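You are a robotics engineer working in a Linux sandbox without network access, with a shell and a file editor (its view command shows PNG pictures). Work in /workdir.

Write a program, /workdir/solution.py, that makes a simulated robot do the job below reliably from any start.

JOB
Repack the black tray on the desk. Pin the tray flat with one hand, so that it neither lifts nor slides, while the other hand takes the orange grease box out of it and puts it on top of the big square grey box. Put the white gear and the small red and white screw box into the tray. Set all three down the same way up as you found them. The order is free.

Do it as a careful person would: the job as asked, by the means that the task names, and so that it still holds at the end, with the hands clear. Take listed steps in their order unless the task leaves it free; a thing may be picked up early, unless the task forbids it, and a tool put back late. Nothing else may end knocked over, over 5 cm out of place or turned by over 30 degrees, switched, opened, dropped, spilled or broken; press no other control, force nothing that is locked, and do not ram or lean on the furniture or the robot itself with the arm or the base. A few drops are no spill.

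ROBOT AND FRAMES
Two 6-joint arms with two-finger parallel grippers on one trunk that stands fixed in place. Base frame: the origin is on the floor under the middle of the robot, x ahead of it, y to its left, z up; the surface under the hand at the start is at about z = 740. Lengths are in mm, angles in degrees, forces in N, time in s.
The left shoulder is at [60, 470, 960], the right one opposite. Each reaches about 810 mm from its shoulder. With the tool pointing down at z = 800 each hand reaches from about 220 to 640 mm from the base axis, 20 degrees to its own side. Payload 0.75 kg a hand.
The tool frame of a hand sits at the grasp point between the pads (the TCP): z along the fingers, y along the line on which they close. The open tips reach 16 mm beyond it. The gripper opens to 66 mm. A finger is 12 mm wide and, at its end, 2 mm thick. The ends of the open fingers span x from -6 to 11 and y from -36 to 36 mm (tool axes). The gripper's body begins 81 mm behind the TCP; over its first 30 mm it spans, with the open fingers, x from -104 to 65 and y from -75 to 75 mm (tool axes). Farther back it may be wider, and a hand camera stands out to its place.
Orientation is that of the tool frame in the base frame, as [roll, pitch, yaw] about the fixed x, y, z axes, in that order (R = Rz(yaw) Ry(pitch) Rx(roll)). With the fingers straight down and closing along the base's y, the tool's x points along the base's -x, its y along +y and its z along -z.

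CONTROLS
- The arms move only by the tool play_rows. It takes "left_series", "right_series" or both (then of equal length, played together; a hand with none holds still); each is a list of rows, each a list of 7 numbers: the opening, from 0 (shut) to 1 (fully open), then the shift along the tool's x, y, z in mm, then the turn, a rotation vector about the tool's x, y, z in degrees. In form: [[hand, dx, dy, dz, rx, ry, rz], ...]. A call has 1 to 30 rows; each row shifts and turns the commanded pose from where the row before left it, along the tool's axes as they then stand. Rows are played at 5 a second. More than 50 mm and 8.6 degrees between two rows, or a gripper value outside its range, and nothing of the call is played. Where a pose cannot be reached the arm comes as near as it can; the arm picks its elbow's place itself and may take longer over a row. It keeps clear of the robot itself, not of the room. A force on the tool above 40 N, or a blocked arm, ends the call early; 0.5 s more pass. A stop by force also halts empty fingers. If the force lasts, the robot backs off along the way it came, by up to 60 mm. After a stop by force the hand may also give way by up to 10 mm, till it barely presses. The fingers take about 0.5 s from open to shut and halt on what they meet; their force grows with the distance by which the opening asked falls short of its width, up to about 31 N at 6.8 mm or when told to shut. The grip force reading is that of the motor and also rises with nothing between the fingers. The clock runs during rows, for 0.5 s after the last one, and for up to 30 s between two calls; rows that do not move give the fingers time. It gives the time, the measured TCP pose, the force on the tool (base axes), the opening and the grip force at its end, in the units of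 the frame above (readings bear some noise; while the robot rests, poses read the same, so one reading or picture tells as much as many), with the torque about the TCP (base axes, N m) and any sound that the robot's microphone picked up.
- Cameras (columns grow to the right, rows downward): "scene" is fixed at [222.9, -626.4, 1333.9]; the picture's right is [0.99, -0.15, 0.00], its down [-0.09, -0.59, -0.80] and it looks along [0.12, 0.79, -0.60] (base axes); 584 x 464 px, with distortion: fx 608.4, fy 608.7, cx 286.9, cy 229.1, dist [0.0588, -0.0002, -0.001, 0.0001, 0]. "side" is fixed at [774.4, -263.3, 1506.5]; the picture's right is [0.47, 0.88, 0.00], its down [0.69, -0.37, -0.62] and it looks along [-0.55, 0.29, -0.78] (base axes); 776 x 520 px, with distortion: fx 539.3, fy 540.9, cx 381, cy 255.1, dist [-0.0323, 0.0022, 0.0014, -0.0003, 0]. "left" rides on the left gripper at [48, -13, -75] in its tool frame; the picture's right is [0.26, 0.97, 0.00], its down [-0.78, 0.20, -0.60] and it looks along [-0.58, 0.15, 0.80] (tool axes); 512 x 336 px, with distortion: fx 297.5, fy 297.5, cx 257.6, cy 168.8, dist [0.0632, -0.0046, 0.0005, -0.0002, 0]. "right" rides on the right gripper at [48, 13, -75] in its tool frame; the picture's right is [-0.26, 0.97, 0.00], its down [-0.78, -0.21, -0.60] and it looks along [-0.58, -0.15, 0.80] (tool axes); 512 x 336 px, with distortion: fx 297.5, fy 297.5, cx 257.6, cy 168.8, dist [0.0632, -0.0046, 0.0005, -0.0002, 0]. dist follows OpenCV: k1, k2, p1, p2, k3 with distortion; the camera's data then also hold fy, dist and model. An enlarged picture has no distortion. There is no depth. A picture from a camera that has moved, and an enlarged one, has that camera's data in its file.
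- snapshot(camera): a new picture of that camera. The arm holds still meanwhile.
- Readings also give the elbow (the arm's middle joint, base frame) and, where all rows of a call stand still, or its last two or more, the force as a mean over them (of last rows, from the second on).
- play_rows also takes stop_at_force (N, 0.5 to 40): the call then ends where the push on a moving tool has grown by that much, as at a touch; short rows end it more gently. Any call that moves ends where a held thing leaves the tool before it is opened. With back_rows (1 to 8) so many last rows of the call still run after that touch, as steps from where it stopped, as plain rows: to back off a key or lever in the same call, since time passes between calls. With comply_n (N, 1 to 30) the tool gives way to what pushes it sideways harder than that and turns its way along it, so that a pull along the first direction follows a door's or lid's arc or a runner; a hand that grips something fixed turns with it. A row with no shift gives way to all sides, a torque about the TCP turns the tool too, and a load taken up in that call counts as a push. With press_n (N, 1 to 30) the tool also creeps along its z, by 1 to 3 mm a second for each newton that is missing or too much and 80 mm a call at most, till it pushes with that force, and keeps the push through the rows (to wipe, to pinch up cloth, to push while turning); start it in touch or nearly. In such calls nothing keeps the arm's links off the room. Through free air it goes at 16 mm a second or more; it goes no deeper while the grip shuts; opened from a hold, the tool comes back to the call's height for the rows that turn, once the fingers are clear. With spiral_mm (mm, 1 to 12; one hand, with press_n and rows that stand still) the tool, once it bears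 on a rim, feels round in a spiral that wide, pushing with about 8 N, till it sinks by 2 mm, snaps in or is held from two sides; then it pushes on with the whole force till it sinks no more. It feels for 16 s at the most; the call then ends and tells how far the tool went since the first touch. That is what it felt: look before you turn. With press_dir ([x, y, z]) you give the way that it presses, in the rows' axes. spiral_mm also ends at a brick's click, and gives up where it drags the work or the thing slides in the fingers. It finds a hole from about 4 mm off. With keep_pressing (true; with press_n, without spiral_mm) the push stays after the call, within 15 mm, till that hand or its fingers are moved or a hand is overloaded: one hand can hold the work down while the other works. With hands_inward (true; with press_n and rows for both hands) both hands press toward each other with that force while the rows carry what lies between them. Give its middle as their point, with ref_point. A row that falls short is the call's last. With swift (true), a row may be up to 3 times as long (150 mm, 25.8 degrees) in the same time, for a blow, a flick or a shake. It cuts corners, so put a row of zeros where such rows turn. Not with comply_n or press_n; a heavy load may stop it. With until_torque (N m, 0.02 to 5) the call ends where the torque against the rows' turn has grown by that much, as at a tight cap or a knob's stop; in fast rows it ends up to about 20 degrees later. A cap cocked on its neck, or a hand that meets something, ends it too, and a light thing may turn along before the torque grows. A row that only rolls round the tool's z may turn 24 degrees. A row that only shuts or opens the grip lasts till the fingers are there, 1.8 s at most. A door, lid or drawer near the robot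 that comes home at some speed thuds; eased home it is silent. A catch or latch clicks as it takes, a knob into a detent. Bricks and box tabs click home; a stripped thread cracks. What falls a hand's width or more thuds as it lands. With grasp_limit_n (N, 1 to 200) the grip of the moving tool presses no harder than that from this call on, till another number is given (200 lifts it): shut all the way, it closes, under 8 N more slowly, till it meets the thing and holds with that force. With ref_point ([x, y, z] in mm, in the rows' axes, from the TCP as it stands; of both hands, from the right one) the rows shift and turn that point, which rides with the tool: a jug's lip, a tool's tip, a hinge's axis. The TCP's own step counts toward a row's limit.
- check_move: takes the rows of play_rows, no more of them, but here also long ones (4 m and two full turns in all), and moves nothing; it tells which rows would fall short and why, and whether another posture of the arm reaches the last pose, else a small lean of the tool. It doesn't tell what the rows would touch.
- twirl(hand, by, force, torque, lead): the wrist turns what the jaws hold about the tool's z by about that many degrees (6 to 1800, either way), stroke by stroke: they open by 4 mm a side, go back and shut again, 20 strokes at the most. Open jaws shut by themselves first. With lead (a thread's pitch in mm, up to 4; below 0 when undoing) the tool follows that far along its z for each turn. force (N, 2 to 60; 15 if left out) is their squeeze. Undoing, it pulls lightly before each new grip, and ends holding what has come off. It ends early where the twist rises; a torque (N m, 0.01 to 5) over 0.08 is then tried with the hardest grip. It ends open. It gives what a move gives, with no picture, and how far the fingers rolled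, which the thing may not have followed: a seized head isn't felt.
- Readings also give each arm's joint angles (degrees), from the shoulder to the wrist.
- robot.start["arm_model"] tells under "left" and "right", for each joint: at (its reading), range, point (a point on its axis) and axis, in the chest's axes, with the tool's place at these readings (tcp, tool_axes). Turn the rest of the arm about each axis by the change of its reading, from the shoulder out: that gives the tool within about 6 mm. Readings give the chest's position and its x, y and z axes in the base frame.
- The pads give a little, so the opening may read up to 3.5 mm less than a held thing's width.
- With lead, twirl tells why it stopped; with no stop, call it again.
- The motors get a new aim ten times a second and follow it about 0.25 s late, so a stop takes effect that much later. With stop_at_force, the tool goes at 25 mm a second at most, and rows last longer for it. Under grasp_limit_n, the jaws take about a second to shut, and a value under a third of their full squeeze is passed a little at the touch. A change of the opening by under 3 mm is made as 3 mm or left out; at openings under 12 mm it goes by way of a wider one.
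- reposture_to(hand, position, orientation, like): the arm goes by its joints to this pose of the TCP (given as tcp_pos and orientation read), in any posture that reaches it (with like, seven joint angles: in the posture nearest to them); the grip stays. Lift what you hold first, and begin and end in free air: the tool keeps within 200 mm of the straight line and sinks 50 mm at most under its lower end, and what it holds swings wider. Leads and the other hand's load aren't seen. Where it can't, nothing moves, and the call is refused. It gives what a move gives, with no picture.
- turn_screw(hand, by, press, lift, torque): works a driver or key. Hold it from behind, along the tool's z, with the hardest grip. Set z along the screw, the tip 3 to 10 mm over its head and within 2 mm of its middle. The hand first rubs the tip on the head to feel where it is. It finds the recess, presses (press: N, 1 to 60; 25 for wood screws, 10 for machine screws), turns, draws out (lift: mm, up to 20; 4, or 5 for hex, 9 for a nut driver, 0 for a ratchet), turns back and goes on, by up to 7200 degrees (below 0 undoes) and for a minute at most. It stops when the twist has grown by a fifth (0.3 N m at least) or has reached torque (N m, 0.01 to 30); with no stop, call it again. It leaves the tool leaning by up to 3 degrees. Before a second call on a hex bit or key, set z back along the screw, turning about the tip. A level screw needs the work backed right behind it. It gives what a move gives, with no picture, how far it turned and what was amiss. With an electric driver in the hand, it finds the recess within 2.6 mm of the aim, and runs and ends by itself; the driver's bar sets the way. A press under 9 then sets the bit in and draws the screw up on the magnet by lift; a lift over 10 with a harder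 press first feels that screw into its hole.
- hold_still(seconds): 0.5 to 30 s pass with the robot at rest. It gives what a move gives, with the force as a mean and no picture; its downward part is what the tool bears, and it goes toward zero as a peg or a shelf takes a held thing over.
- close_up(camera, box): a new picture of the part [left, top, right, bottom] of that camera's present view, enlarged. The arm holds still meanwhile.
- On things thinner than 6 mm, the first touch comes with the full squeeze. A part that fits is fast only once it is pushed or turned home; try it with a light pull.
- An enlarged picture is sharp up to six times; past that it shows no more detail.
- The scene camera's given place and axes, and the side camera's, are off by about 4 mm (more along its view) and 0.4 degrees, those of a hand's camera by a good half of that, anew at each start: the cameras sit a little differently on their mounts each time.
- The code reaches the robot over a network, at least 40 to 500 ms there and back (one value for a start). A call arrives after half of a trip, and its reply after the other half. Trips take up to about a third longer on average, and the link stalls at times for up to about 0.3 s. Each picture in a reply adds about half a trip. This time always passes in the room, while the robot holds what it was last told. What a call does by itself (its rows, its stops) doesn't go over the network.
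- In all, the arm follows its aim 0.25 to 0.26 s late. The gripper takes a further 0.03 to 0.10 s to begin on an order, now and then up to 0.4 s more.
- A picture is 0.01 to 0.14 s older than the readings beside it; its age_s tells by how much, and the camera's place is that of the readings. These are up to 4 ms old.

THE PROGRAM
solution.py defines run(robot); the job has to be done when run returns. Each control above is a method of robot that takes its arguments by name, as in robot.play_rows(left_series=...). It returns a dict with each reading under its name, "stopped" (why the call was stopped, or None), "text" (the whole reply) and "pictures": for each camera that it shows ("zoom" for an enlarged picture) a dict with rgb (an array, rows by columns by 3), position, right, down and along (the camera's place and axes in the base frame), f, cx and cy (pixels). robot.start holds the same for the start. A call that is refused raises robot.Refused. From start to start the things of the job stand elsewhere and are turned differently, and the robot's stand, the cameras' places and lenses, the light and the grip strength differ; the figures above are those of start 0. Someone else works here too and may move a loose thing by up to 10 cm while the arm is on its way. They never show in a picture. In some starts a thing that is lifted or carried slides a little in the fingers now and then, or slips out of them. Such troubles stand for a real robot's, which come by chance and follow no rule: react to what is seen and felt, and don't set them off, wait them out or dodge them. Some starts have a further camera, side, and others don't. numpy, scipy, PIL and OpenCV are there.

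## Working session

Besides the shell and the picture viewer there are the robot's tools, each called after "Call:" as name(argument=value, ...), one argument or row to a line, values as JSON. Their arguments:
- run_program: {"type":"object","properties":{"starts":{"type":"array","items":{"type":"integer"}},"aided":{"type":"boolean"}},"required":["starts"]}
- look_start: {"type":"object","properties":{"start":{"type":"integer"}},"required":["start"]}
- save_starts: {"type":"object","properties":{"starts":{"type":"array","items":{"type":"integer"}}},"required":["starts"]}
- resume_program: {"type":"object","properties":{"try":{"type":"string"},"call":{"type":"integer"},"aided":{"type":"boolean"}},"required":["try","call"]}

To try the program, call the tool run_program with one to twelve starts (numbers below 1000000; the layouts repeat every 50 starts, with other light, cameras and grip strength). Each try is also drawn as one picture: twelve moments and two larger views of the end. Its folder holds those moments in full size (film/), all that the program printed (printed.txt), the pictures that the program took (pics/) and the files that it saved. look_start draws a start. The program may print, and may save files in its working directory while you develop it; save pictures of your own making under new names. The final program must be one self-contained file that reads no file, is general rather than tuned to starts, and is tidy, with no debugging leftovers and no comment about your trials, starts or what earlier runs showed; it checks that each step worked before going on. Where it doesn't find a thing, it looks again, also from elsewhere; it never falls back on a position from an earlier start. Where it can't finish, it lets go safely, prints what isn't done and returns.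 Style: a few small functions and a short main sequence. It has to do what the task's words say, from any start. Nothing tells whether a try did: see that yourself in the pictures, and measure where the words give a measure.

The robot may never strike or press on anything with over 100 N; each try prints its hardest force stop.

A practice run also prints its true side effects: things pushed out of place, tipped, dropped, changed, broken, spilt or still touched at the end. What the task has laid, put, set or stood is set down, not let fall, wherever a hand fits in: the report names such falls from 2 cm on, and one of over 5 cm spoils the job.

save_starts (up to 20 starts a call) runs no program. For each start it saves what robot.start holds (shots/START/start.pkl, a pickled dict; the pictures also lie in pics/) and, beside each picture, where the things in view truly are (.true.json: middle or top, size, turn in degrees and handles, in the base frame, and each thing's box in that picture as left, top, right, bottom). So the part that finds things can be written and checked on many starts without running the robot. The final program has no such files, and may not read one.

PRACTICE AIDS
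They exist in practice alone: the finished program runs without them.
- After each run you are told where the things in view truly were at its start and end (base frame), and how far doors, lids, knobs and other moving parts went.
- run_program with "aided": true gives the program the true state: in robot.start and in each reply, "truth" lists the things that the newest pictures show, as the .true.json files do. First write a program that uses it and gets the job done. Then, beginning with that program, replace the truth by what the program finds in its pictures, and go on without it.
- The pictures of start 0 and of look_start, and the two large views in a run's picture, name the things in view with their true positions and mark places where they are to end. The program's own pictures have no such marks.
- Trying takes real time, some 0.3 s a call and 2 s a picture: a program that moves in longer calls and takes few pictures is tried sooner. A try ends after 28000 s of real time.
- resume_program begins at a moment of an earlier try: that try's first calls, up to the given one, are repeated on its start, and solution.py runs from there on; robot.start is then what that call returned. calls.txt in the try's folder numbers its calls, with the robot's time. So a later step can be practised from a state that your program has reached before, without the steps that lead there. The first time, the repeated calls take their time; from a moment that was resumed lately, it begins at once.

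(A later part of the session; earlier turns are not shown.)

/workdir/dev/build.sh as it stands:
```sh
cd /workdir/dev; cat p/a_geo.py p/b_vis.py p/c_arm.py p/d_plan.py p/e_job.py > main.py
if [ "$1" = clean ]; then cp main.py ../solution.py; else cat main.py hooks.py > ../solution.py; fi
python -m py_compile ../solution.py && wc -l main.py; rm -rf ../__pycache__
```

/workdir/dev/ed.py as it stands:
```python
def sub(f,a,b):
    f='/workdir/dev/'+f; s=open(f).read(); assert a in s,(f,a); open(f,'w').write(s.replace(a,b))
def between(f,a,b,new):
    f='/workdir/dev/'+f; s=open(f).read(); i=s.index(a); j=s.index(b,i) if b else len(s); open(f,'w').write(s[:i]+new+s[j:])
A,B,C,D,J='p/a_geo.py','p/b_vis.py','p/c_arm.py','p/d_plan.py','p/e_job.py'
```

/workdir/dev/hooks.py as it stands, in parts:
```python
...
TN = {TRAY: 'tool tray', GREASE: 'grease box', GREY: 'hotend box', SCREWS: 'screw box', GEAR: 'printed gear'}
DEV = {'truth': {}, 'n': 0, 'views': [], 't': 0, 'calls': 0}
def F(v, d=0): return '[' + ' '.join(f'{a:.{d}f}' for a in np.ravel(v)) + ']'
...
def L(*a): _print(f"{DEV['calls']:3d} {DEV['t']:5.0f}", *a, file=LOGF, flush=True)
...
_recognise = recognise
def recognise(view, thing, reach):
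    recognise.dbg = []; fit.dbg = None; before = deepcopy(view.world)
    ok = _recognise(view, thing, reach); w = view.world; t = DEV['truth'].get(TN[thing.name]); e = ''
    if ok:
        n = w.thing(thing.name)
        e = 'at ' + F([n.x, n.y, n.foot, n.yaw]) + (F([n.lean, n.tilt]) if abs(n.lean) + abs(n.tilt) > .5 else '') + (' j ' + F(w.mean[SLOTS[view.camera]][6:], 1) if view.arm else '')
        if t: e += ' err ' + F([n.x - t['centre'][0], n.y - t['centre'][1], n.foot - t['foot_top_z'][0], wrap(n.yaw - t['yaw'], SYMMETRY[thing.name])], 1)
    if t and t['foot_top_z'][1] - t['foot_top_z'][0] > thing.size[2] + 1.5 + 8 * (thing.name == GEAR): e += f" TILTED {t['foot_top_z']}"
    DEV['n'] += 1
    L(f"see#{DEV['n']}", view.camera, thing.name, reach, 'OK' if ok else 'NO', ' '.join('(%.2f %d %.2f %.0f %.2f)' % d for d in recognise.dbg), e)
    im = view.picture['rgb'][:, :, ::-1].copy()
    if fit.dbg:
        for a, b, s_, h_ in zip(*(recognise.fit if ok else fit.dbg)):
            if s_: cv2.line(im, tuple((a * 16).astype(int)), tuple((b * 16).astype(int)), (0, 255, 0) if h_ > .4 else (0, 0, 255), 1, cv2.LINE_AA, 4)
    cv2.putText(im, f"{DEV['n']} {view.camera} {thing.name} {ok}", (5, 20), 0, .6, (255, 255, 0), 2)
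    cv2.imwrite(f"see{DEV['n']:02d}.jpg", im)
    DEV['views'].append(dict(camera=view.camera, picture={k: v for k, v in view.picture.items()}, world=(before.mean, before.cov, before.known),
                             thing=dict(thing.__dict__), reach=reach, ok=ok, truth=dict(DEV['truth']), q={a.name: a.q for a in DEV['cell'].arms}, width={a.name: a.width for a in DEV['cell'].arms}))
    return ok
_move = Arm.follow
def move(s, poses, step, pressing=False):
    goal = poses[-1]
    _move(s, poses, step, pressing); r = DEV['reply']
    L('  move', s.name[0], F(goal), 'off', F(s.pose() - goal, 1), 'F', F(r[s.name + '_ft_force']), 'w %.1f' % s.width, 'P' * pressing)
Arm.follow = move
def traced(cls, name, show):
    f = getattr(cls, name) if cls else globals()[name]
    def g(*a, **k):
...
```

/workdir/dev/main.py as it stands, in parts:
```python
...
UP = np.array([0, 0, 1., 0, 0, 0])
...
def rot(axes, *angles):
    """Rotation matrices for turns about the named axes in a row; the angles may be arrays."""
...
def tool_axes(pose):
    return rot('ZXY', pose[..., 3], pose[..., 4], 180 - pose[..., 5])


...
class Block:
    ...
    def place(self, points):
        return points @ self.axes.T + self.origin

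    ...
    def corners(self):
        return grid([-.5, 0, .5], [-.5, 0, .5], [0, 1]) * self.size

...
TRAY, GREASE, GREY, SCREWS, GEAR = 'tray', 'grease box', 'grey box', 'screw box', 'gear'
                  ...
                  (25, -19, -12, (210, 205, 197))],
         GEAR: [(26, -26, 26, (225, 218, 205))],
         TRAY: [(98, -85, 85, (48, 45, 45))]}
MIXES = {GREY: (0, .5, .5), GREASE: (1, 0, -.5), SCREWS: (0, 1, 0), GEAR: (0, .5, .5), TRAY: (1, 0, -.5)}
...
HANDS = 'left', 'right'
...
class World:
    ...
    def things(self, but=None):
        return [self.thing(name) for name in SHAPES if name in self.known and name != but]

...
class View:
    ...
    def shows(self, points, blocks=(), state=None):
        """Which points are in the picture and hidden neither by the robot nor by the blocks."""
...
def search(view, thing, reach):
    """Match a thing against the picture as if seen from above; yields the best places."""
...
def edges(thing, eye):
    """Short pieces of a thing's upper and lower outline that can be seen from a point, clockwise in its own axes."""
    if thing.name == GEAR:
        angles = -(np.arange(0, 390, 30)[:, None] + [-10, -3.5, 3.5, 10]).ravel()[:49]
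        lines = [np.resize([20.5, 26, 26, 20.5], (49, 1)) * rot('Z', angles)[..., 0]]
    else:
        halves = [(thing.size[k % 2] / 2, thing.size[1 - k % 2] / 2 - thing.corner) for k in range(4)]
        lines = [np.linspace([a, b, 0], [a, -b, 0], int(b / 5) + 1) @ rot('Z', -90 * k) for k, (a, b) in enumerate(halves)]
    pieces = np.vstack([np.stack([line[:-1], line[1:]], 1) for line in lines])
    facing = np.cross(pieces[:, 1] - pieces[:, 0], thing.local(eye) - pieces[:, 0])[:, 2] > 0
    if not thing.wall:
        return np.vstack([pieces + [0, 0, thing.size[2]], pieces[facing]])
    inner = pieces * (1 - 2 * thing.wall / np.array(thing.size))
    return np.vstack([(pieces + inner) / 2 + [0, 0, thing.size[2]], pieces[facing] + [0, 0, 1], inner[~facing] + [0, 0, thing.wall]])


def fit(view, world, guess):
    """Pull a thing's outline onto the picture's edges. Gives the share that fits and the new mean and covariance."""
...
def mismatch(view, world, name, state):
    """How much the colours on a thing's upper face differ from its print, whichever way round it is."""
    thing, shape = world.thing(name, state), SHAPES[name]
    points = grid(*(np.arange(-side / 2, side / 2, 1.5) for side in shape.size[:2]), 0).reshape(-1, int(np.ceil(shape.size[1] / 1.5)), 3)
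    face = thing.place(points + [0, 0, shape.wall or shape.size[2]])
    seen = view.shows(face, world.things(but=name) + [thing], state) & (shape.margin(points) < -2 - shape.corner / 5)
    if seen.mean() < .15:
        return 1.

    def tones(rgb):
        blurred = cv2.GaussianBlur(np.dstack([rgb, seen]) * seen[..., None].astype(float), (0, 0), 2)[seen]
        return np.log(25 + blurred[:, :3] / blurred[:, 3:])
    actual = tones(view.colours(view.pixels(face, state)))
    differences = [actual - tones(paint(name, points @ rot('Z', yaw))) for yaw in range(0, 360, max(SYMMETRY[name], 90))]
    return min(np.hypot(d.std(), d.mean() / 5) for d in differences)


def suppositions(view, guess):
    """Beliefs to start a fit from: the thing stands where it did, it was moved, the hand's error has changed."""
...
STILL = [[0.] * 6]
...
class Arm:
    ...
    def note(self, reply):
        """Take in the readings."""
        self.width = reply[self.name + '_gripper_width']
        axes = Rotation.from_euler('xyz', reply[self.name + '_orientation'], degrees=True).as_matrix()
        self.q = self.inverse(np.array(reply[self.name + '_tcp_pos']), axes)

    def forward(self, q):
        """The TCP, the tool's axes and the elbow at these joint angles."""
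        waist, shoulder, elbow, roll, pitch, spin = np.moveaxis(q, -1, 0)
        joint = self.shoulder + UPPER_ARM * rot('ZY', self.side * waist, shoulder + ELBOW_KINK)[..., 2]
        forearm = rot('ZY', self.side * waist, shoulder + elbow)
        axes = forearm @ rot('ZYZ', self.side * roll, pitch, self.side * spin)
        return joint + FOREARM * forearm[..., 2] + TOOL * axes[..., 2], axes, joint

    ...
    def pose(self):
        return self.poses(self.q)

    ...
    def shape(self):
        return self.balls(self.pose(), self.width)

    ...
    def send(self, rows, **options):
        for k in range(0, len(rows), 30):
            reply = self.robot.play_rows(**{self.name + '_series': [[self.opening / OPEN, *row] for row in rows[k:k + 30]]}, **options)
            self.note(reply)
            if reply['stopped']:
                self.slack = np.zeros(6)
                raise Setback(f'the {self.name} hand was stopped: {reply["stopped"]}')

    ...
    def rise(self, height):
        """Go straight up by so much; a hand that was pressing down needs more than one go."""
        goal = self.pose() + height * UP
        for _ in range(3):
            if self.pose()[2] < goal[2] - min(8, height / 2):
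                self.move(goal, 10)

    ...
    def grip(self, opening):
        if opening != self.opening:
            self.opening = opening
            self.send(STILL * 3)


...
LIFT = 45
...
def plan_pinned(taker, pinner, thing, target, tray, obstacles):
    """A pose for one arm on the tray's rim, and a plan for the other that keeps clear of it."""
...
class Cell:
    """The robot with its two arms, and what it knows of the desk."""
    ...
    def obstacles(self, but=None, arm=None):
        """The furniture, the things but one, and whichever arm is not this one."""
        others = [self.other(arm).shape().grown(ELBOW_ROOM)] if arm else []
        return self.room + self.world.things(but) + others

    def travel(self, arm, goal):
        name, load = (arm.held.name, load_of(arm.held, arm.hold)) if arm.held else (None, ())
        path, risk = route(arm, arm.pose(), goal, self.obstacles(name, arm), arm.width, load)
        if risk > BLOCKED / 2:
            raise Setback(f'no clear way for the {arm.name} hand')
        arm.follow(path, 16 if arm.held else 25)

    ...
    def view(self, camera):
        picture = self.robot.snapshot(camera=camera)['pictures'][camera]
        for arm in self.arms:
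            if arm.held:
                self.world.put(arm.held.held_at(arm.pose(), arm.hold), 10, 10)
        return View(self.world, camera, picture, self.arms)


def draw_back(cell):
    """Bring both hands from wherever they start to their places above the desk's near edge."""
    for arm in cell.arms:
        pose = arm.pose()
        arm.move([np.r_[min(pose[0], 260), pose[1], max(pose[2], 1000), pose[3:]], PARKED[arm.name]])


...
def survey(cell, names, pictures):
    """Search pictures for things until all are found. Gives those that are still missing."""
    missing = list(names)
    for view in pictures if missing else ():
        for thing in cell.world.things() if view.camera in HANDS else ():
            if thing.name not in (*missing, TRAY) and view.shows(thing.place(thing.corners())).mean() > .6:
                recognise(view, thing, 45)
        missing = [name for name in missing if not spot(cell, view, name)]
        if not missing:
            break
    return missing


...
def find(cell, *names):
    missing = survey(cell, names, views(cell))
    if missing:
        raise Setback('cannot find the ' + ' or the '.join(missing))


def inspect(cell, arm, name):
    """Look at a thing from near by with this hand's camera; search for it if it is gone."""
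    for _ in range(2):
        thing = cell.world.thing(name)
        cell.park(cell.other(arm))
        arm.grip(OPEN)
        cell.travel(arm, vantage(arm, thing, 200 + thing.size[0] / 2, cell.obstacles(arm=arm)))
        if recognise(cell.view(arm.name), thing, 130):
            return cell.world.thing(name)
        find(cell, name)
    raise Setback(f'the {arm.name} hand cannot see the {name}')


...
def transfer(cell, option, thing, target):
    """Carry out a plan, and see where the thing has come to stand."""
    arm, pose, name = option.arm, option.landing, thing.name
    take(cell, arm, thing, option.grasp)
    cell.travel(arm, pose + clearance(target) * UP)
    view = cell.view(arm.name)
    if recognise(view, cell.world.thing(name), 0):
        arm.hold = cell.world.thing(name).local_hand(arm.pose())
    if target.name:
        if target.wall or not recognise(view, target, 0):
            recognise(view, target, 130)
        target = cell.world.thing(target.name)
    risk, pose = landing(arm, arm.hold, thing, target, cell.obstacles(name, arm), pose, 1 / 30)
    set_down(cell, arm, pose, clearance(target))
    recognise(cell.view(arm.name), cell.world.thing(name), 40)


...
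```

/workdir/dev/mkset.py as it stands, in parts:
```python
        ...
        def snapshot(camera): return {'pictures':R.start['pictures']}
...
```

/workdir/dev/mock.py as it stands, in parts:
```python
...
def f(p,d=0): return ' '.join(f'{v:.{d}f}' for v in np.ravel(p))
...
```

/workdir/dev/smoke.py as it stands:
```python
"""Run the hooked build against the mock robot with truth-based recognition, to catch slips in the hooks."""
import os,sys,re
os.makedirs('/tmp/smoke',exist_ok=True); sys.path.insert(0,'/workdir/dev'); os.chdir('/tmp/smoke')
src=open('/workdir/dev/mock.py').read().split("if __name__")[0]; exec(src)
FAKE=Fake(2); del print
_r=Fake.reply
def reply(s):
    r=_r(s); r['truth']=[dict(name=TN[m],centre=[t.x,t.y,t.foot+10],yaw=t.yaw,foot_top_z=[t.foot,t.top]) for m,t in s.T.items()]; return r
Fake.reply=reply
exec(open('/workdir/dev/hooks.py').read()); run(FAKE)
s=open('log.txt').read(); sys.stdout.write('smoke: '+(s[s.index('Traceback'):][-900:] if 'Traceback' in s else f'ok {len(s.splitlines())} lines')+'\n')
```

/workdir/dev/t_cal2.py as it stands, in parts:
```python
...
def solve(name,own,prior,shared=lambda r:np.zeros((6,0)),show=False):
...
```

View /workdir/dev/v.png

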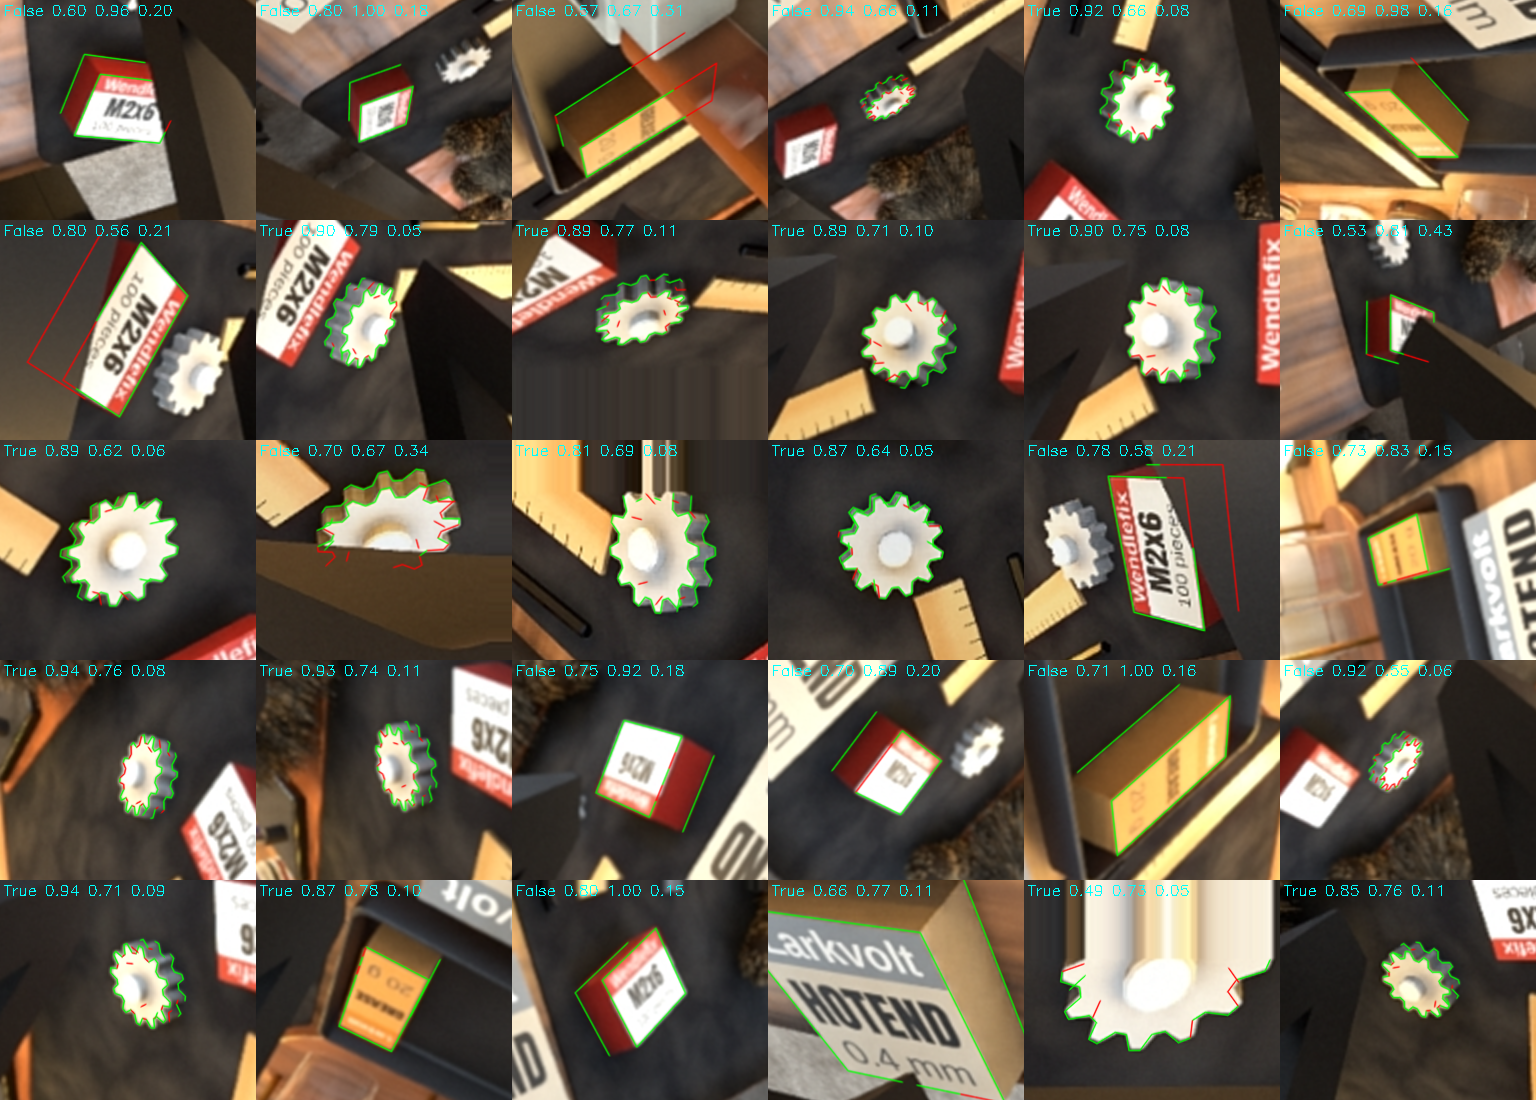

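```bash
cd /workdir/dev; export OMP_NUM_THREADS=1 OPENBLAS_NUM_THREADS=1; python - <<'E'
from ed import *
between(B,"def recognise(view, thing, reach):",None,'''def recognise(view, thing, reach):
    """Look for a thing within reach of where it is thought to be, and take in what the picture tells."""
    world, name, best = view.world, thing.name, (.6, None)
    for guess in search(view, thing, reach) if reach else [thing]:
        for rank, belief in enumerate(suppositions(view, guess)):
            turns = (0, 10, 20) if name == GEAR else (0,)
            share, mean, cov = max((fit(view, belief, replace(guess, yaw=guess.yaw + turn)) for turn in turns), key=lambda f: f[0])
            surprise = (mean - belief.mean) @ np.linalg.solve(belief.cov, mean - belief.mean)
            wrong = 0 if name == TRAY else mismatch(view, belief, name, mean)
            recognise.dbg.append((getattr(search, 'score', 0) if reach else 0, rank, share, surprise, wrong))
            if share - wrong - .05 * rank > best[0] and surprise < 30:
                best = share - wrong - .05 * rank, (mean, cov, belief.known); recognise.fit = fit.dbg
            if best[0] > .76:
                break
        if best[0] > .7:
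            break
    if best[1]:
        world.mean, world.cov, world.known = best[1]
    return bool(best[1])


def align(view, but=()):
    """Learn a camera's errors from the known things that it shows."""
    for thing in view.world.things():
        if thing.name not in but and view.shows(thing.place(thing.corners())).mean() > .6:
            recognise(view, view.world.thing(thing.name), 45)
''')
sub(B,"""        lines = [np.resize([20.5, 26, 26, 20.5], (49, 1)) * rot('Z', angles)[..., 0]]
    else:
        halves = [(thing.size[k % 2] / 2, thing.size[1 - k % 2] / 2 - thing.corner) for k in range(4)]
        lines = [np.linspace([a, b, 0], [a, -b, 0], int(b / 5) + 1) @ rot('Z', -90 * k) for k, (a, b) in enumerate(halves)]
""","""        teeth = np.resize([20.5, 26, 26, 20.5], (49, 1)) * rot('Z', angles)[..., 0] + [0, 0, thing.size[2]]
        return np.stack([teeth[:-1], teeth[1:]], 1)
    halves = [(thing.size[k % 2] / 2, thing.size[1 - k % 2] / 2 - thing.corner) for k in range(4)]
    lines = [np.linspace([a, b, 0], [a, -b, 0], int(b / 5) + 1) @ rot('Z', -90 * k) for k, (a, b) in enumerate(halves)]
""")
sub(B,"""         GEAR: [(26, -26, 26, (225, 218, 205))],
         TRAY: [(98, -85, 85, (48, 45, 45))]}""","""         GEAR: [(26, -26, 26, (225, 218, 205))]}""")
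sub(B,"[0, 0, shape.wall or shape.size[2]]","[0, 0, shape.size[2]]")
sub(J,"""        for thing in cell.world.things() if view.camera in HANDS else ():
            if thing.name not in (*missing, TRAY) and view.shows(thing.place(thing.corners())).mean() > .6:
                recognise(view, thing, 45)
""","""        if view.camera in HANDS:
            align(view, but=missing)
""")
sub(J,"""        if recognise(cell.view(arm.name), thing, 130):
            return""","""        view = cell.view(arm.name)
        if recognise(view, thing, 130):
            align(view, but=[name])
            return""")
E
sh build.sh; python smoke.py; cat > exp5.py <<'E'

def _run(robot):
    cell = Cell(robot); missing = survey(cell, [GREY, SCREWS, GREASE, GEAR, TRAY], map(cell.view, cell.fixed))
    draw_back(cell); find(cell, *missing); arm = cell.right
    inspect(cell, cell.right, GREASE)
    grease, grey, tray = (cell.world.thing(name) for name in (GREASE, GREY, TRAY))
    option = plan_pinned(cell.left, cell.right, grease, grey, tray, cell.obstacles(GREASE))
    def T():
        robot.snapshot(camera='right'); t = DEV['truth'][TN[TRAY]]; return np.r_[t['centre'][:2], t['yaw']]
    T0 = T(); arm.grip(0)
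    for force, lean_back in [(8, 0), (8, 1), (3, 0), (3, 1)]:
        t0 = T(); pose = option.pin + np.r_[(t0 - T0)[:2], 0, 0, 0, 0]
        cell.travel(arm, pose + LIFT * UP); arm.move(pose + 25 * UP, 8); arm.move(pose + 12 * UP, 6); out = [T() - t0]
        def tip(q):
            p, A, _ = arm.forward(q); return p + 8 * A[:, 2]
        J = np.array([tip(arm.q + .01 * e) - tip(arm.q) for e in np.eye(6)]).T / np.radians(.01) / 1000
        C = J / np.array([43, 265, 227, 78, 37, 10.4]) @ J.T; d = -C[:, 2] / C[2, 2]; d = d * [lean_back, lean_back, 1]; d /= np.linalg.norm(d)
        p0 = arm.pose(); arm.send(STILL * 3, press_n=force, press_dir=(d @ tool_axes(arm.pose())).tolist(), keep_pressing=True); out.append(T() - t0); p1 = arm.pose(); f1 = DEV['reply']['right_ft_force']
        for s in (5, 25):
            r = robot.hold_still(seconds=s); arm.note(r); out.append(T() - t0)
        p2 = arm.pose(); arm.rise(45); out.append(T() - t0)
        L('EXP', force, F(d, 2), 'tray', *map(F, out), 'hand', F(p1 - pose, 1), F(p2 - p1, 1), F(f1), F(r['right_ft_force']), r.get('right_still pressing with'))
E
cat main.py hooks.py exp5.py > ../solution.py
```

```text
1034 main.py
smoke: ok 106 lines
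```

Call:
run_program(
  starts=[2,7,32],
  aided=true,
)

```text
start 2: the program ran to its end; ended at 194 s after 64 calls; force stops 0; side effects: none; picture: runs/017_start2/film.png
truly, at the start (base frame, mm): tool tray middle [490.0, 117.0, 756.0], turned -90.0 degrees; grease box middle [480.0, 55.0, 761.0], turned -90.0 degrees; hotend box middle [322.0, 211.0, 760.0], turned 12.0 degrees; printed gear middle [364.0, -84.0, 753.0], turned -90.0 degrees; tool tray top [490.0, 117.0, 744.0], turned -90.0 degrees; screw box middle [276.0, -57.0, 755.0], turned -114.0 degrees; printer door middle [425.0, 410.0, 1046.0], turned to 0.0 degrees (shut 0.0, open 115.0); bodkin middle [450.0, -14.0, 747.0], turned 5.0 degrees; printer stop button middle [423.0, 405.0, 821.0], slid to -0.0 (shut 0.0, open 3.0); ruler middle [530.0, -55.0, 745.0], turned -86.0 degrees; printer start button middle [423.0, 445.0, 821.0], slid to -0.0 (shut 0.0, open 3.0); decanter middle [685.0, 76.0, 999.0], turned -75.0 degrees; build plate middle [594.0, 425.0, 916.0], turned -90.0 degrees; desk vise crank middle [610.0, -324.0, 933.0], turned to 0.0 degrees (shut 0.0, open 360.0); printer heated bed middle [627.0, 425.0, 908.0], slid to -0.0 (shut 0.0, open 252.0); whisky stand middle [685.0, 76.0, 822.0], turned -90.0 degrees
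truly, at the end (base frame, mm): tool tray middle [483.0, 109.0, 756.0], turned -91.0 degrees; grease box middle [471.0, 47.0, 761.0], turned -91.0 degrees; hotend box middle [322.0, 211.0, 760.0], turned 12.0 degrees; printed gear middle [364.0, -84.0, 753.0], turned -90.0 degrees; tool tray top [483.0, 109.0, 744.0], turned -91.0 degrees; screw box middle [276.0, -57.0, 755.0], turned -114.0 degrees; bodkin middle [450.0, -14.0, 747.0], turned 5.0 degrees; ruler middle [530.0, -55.0, 745.0], turned -86.0 degrees; printer door middle [425.0, 410.0, 1046.0], turned to 0.0 degrees (shut 0.0, open 115.0); whisky glass middle [649.0, 46.0, 799.0], turned -90.0 degrees; whisky stand middle [685.0, 76.0, 822.0], turned -90.0 degrees; printer stop button middle [423.0, 405.0, 821.0], slid to -0.0 (shut 0.0, open 3.0); decanter middle [685.0, 76.0, 999.0], turned -75.0 degrees; printer start button middle [423.0, 445.0, 821.0], slid to -0.0 (shut 0.0, open 3.0); whisky glass middle [713.0, 106.0, 798.0], turned -90.0 degrees; salt lamp button middle [722.0, -125.0, 749.0], slid to -0.0 (shut 0.0, open 3.0)
truly, parts that move: printer door turns from 0 (shut) to 115 (open) degrees: 0 at the start, 0 to 0 on the way, 0 at the end; printer stop button slides from 0 (shut) to 3 (open) mm: -0 at the start, -0 to -0 on the way, -0 at the end; printer start button slides from 0 (shut) to 3 (open) mm: -0 at the start, -0 to -0 on the way, -0 at the end; desk vise crank turns from 0 (shut) to 360 (open) degrees: 0 at the start, 0 to 0 on the way, 0 at the end; printer heated bed slides from 0 (shut) to 252 (open) mm: -0 at the start, -0 to -0 on the way, -0 at the end; salt lamp button slides from 0 (shut) to 3 (open) mm: -0 at the start, -0 to -0 on the way, -0 at the end; printer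 model dial turns from -60 (shut) to 60 (open) degrees: -60 at the start, -60 to -60 on the way, -60 at the end

start 7: the program ran to its end; ended at 196 s after 64 calls; force stops 0; side effects: none; picture: runs/017_start7/film.png
truly, at the start (base frame, mm): tool tray middle [490.0, 117.0, 756.0], turned -90.0 degrees; grease box middle [480.0, 55.0, 761.0], turned -90.0 degrees; hotend box middle [305.0, 106.0, 760.0], turned -87.0 degrees; printed gear middle [412.0, -157.0, 753.0], turned 95.0 degrees; tool tray top [490.0, 117.0, 744.0], turned -90.0 degrees; screw box middle [326.0, -65.0, 755.0], turned -72.0 degrees; bodkin middle [450.0, -14.0, 747.0], turned 5.0 degrees; printer door middle [425.0, 410.0, 1046.0], turned to 0.0 degrees (shut 0.0, open 115.0); desk vise crank middle [610.0, -324.0, 933.0], turned to 0.0 degrees (shut 0.0, open 360.0); decanter middle [685.0, 76.0, 999.0], turned -75.0 degrees; printer stop button middle [424.0, 405.0, 821.0], slid to -0.0 (shut 0.0, open 3.0); ruler middle [530.0, -55.0, 745.0], turned -86.0 degrees; decanter stopper middle [685.0, 78.0, 1104.0], turned -75.0 degrees; whisky glass middle [649.0, 46.0, 799.0], turned -90.0 degrees; whisky stand middle [685.0, 76.0, 822.0], turned -90.0 degrees; printer start button middle [424.0, 445.0, 821.0], slid to -0.0 (shut 0.0, open 3.0)
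truly, at the end (base frame, mm): tool tray middle [488.0, 111.0, 756.0], turned -88.0 degrees; grease box middle [480.0, 49.0, 761.0], turned -88.0 degrees; hotend box middle [305.0, 106.0, 760.0], turned -87.0 degrees; printed gear middle [412.0, -157.0, 753.0], turned 95.0 degrees; tool tray top [488.0, 111.0, 744.0], turned -88.0 degrees; screw box middle [326.0, -65.0, 755.0], turned -72.0 degrees; bodkin middle [450.0, -14.0, 747.0], turned 5.0 degrees; ruler middle [530.0, -55.0, 745.0], turned -86.0 degrees; printer door middle [425.0, 410.0, 1046.0], turned to 0.0 degrees (shut 0.0, open 115.0); whisky glass middle [649.0, 46.0, 799.0], turned -90.0 degrees; whisky stand middle [685.0, 76.0, 822.0], turned -90.0 degrees; printer stop button middle [424.0, 405.0, 821.0], slid to -0.0 (shut 0.0, open 3.0); printer start button middle [424.0, 445.0, 821.0], slid to -0.0 (shut 0.0, open 3.0); decanter middle [685.0, 76.0, 999.0], turned -75.0 degrees; whisky glass middle [713.0, 106.0, 798.0], turned -90.0 degrees; printer model dial middle [413.0, 510.0, 818.0], turned to -60.0 degrees (shut -60.0, open 60.0)
truly, parts that move: printer door turns from 0 (shut) to 115 (open) degrees: 0 at the start, 0 to 0 on the way, 0 at the end; desk vise crank turns from 0 (shut) to 360 (open) degrees: 0 at the start, 0 to 0 on the way, 0 at the end; printer stop button slides from 0 (shut) to 3 (open) mm: -0 at the start, -0 to -0 on the way, -0 at the end; printer start button slides from 0 (shut) to 3 (open) mm: -0 at the start, -0 to -0 on the way, -0 at the end; printer model dial turns from -60 (shut) to 60 (open) degrees: -60 at the start, -60 to -60 on the way, -60 at the end; printer power switch turns from -18 (shut) to 18 (open) degrees: -18 at the start, -18 to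 -18 on the way, -18 at the end; printer heated bed slides from 0 (shut) to 252 (open) mm: -0 at the start, -0 to -0 on the way, -0 at the end; salt lamp button slides from 0 (shut) to 3 (open) mm: -0 at the start, -0 to -0 on the way, -0 at the end

start 32: the program ran to its end; ended at 203 s after 63 calls; force stops 0; side effects: none; picture: runs/017_start32/film.png
truly, at the start (base frame, mm): tool tray middle [540.0, 67.0, 756.0], turned -90.0 degrees; grease box middle [530.0, 5.0, 761.0], turned -90.0 degrees; hotend box middle [338.0, 158.0, 760.0], turned -169.0 degrees; printed gear middle [407.0, -196.0, 753.0], turned 180.0 degrees; tool tray top [540.0, 67.0, 744.0], turned -90.0 degrees; screw box middle [382.0, -75.0, 755.0], turned 95.0 degrees; printer door middle [475.0, 360.0, 1046.0], turned to 0.0 degrees (shut 0.0, open 115.0); bodkin middle [500.0, -64.0, 747.0], turned 5.0 degrees; desk vise crank middle [660.0, -374.0, 933.0], turned to 0.0 degrees (shut 0.0, open 360.0); printer start button middle [474.0, 395.0, 821.0], slid to -0.0 (shut 0.0, open 3.0); ruler middle [580.0, -105.0, 745.0], turned -86.0 degrees; desk vise cam lever middle [676.0, -407.0, 904.0], turned to -0.0 degrees (shut 0.0, open 70.0); build plate middle [644.0, 375.0, 916.0], turned -90.0 degrees; decanter middle [735.0, 26.0, 999.0], turned -75.0 degrees; plush cat middle [437.0, -611.0, 853.0], turned -90.0 degrees; bead head hook middle [676.0, -464.0, 927.0], turned -90.0 degrees
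truly, at the end (base frame, mm): tool tray middle [536.0, 63.0, 756.0], turned -89.0 degrees; grease box middle [527.0, 0.0, 761.0], turned -89.0 degrees; hotend box middle [338.0, 158.0, 760.0], turned -169.0 degrees; printed gear middle [407.0, -196.0, 753.0], turned 180.0 degrees; tool tray top [536.0, 63.0, 744.0], turned -89.0 degrees; screw box middle [382.0, -75.0, 755.0], turned 95.0 degrees; bodkin middle [500.0, -64.0, 747.0], turned 5.0 degrees; ruler middle [580.0, -105.0, 745.0], turned -86.0 degrees; whisky glass middle [699.0, -4.0, 799.0], turned -90.0 degrees; printer door middle [475.0, 360.0, 1046.0], turned to 0.0 degrees (shut 0.0, open 115.0); whisky stand middle [735.0, 26.0, 822.0], turned -90.0 degrees; printer stop button middle [474.0, 355.0, 821.0], slid to -0.0 (shut 0.0, open 3.0); whisky glass middle [763.0, 56.0, 798.0], turned -90.0 degrees; decanter middle [735.0, 26.0, 999.0], turned -75.0 degrees; printer start button middle [474.0, 395.0, 821.0], slid to -0.0 (shut 0.0, open 3.0); printer model dial middle [463.0, 460.0, 818.0], turned to -60.0 degrees (shut -60.0, open 60.0)
truly, parts that move: printer door turns from 0 (shut) to 115 (open) degrees: 0 at the start, 0 to 0 on the way, 0 at the end; desk vise crank turns from 0 (shut) to 360 (open) degrees: 0 at the start, 0 to 0 on the way, 0 at the end; printer start button slides from 0 (shut) to 3 (open) mm: -0 at the start, -0 to -0 on the way, -0 at the end; desk vise cam lever turns from 0 (shut) to 70 (open) degrees: -0 at the start, -0 to -0 on the way, -0 at the end; salt lamp button slides from 0 (shut) to 3 (open) mm: -0 at the start, -0 to -0 on the way, -0 at the end; printer model dial turns from -60 (shut) to 60 (open) degrees: -60 at the start, -60 to -60 on the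 way, -60 at the end; printer power switch turns from -18 (shut) to 18 (open) degrees: -18 at the start, -18 to -18 on the way, -18 at the end; printer heated bed slides from 0 (shut) to 252 (open) mm: -0 at the start, -0 to -0 on the way, -0 at the end
```

```bash
cd /workdir/runs; for s in 2 7 32; do grep -h -E "EXP|plan_pinned|right.*OK|right.*NO|STOP|TEXT|Error|Setback" 017_start$s/log.txt | cut -c1-240; done
```

```text
  6    19 see#7 right grease box 130 OK (0.86 0 1.00 1 0.07) at [475 59 744 270] j [-0.5 -0.1 -0.0 2.7 0.2 0.2 -1.4 0.3 0.8] err [-5.1 4.3 -0.0 0.3]
  6    19 see#8 right tray 45 OK (0.69 0 0.96 1 0.00) at [483 121 740 91] j [-0.5 -0.1 -0.0 2.9 0.1 -0.1 -1.9 -0.7 0.6] err [-7.3 3.8 -0.1 1.1]
  6    19 plan_pinned 3.8 pin [400 31 784 1 23 46] grasp [472 59 779 0 -0 7] land [316 215 814 -33 0 7]
 22    71 EXP 8 [-0.00 -0.00 -1.00] tray [0 0 0] [0 0 0] [-1 1 -1] [1 3 -1] [-2 -2 -1] hand [0.5 2.4 7.4 0.3 0.5 0.3] [4.0 5.5 -2.6 0.6 1.2 1.2] [-7 -14 10] [-3 -4 13] 8
 36   112 EXP 8 [-0.25 -0.29 -0.92] tray [0 0 0] [0 0 0] [0 0 0] [0 0 0] [-1 0 1] hand [-0.5 0.7 7.3 -0.1 0.6 0.5] [-1.2 0.1 -0.5 0.8 0.8 1.5] [1 -0 4] [1 1 12] 8
 50   153 EXP 3 [-0.00 -0.00 -1.00] tray [0 0 0] [0 0 0] [1 0 -1] [2 2 -1] [0 0 -1] hand [1.4 -0.5 7.5 0.3 0.0 0.2] [4.2 2.5 -2.6 0.3 0.6 0.6] [-5 -8 7] [-3 -5 9] 3
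 64   194 EXP 3 [-0.25 -0.28 -0.93] tray [0 0 0] [0 0 0] [-1 -1 0] [-1 -1 0] [-4 -6 0] hand [1.6 1.5 10.6 0.1 1.1 0.6] [0.5 -2.2 -6.0 0.2 0.4 0.7] [1 5 5] [-1 -1 9] 3
  5    16 see#6 right grease box 130 OK (0.86 0 1.00 4 0.09) at [484 50 744 270] j [-1.9 0.0 -0.0 4.9 -0.2 0.6 1.8 -0.4 0.3] err [4.1 -5.1 0.2 -0.5]
  5    16 see#7 right tray 45 OK (0.74 0 0.94 2 0.00) at [497 115 740 89] j [-2.0 0.0 -0.0 5.0 -0.3 0.8 1.5 -0.3 0.3] err [7.1 -2.4 -0.2 -0.6]
  5    16 plan_pinned 4.4 pin [415 24 784 -103 42 -31] grasp [483 51 779 -1 0 7] land [309 106 814 -42 0 7]
 22    71 EXP 8 [-0.00 -0.00 -1.00] tray [0 0 0] [0 0 0] [2 3 0] [4 4 0] [0 -1 1] hand [0.7 -0.0 1.1 -0.0 -0.2 0.2] [5.0 5.0 -2.8 -1.2 1.0 -1.9] [-7 -11 8] [-3 -3 10] 8
 36   113 EXP 8 [-0.29 -0.27 -0.92] tray [0 0 0] [0 0 0] [0 0 0] [0 -1 0] [0 -1 0] hand [-2.0 -3.6 0.8 -0.5 -0.2 -0.3] [-0.6 -0.4 -0.5 -0.6 1.1 -1.2] [1 -1 6] [1 0 12] 8
 50   154 EXP 3 [-0.00 -0.00 -1.00] tray [0 0 0] [0 0 0] [1 1 0] [3 4 0] [1 1 0] hand [0.8 0.1 5.1 -0.2 0.2 -0.4] [2.6 5.2 -6.9 -0.8 0.6 -1.4] [-6 -13 7] [-1 -2 9] 3
 64   196 EXP 3 [-0.28 -0.27 -0.92] tray [0 0 0] [0 0 0] [0 0 0] [-1 -1 0] [-3 -5 1] hand [1.8 3.5 10.6 -1.1 -0.0 -1.4] [-2.1 -4.4 -12.0 0.3 0.4 0.0] [1 3 4] [0 0 6] 3
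  5    16 see#6 right grease box 130 OK (0.84 0 1.00 1 0.09) at [528 5 744 270] j [0.7 0.0 -0.1 -1.5 0.1 -0.3 0.5 1.3 -0.1] err [-2.2 -0.1 0.2 -0.1]
  5    16 see#7 right tray 45 OK (0.69 0 0.99 1 0.00) at [540 71 739 90] j [0.6 0.0 -0.1 -1.1 -0.1 -0.7 0.7 0.7 -0.3] err [0.3 3.6 -0.5 0.0]
  5    16 plan_pinned 5.9 pin [461 66 779 110 -60 -0] grasp [523 7 779 -0 -5 21] land [329 165 815 -79 0 21]
 21    72 EXP 8 [-0.00 -0.00 -1.00] tray [0 0 0] [0 0 0] [3 4 -1] [4 4 -1] [1 1 0] hand [-0.2 0.4 1.9 -0.2 0.6 -0.1] [3.8 5.6 -0.6 -1.2 -1.7 1.6] [-9 -15 8] [-2 -3 10] 8
 35   116 EXP 8 [-0.23 -0.23 -0.95] tray [0 0 0] [0 0 0] [0 0 0] [0 0 0] [-3 -3 0] hand [0.8 -0.1 8.4 -1.2 -0.6 0.9] [-1.2 -0.7 -7.1 -0.2 -0.8 0.4] [3 4 4] [1 -1 8] 8
 49   159 EXP 3 [-0.00 -0.00 -1.00] tray [0 0 0] [0 0 0] [1 2 0] [3 3 0] [1 1 0] hand [0.2 -0.2 1.7 0.0 0.1 -0.1] [2.7 3.6 -0.6 -1.2 -1.1 1.4] [-8 -15 8] [-4 -8 10] 3
 63   202 EXP 3 [-0.24 -0.22 -0.95] tray [0 0 0] [0 0 0] [0 0 0] [0 0 0] [-3 -3 1] hand [0.2 -0.2 6.6 -0.8 -0.2 0.7] [-1.2 -0.1 -5.1 -0.5 -1.0 0.6] [-1 -2 5] [0 -0 9] 3
```

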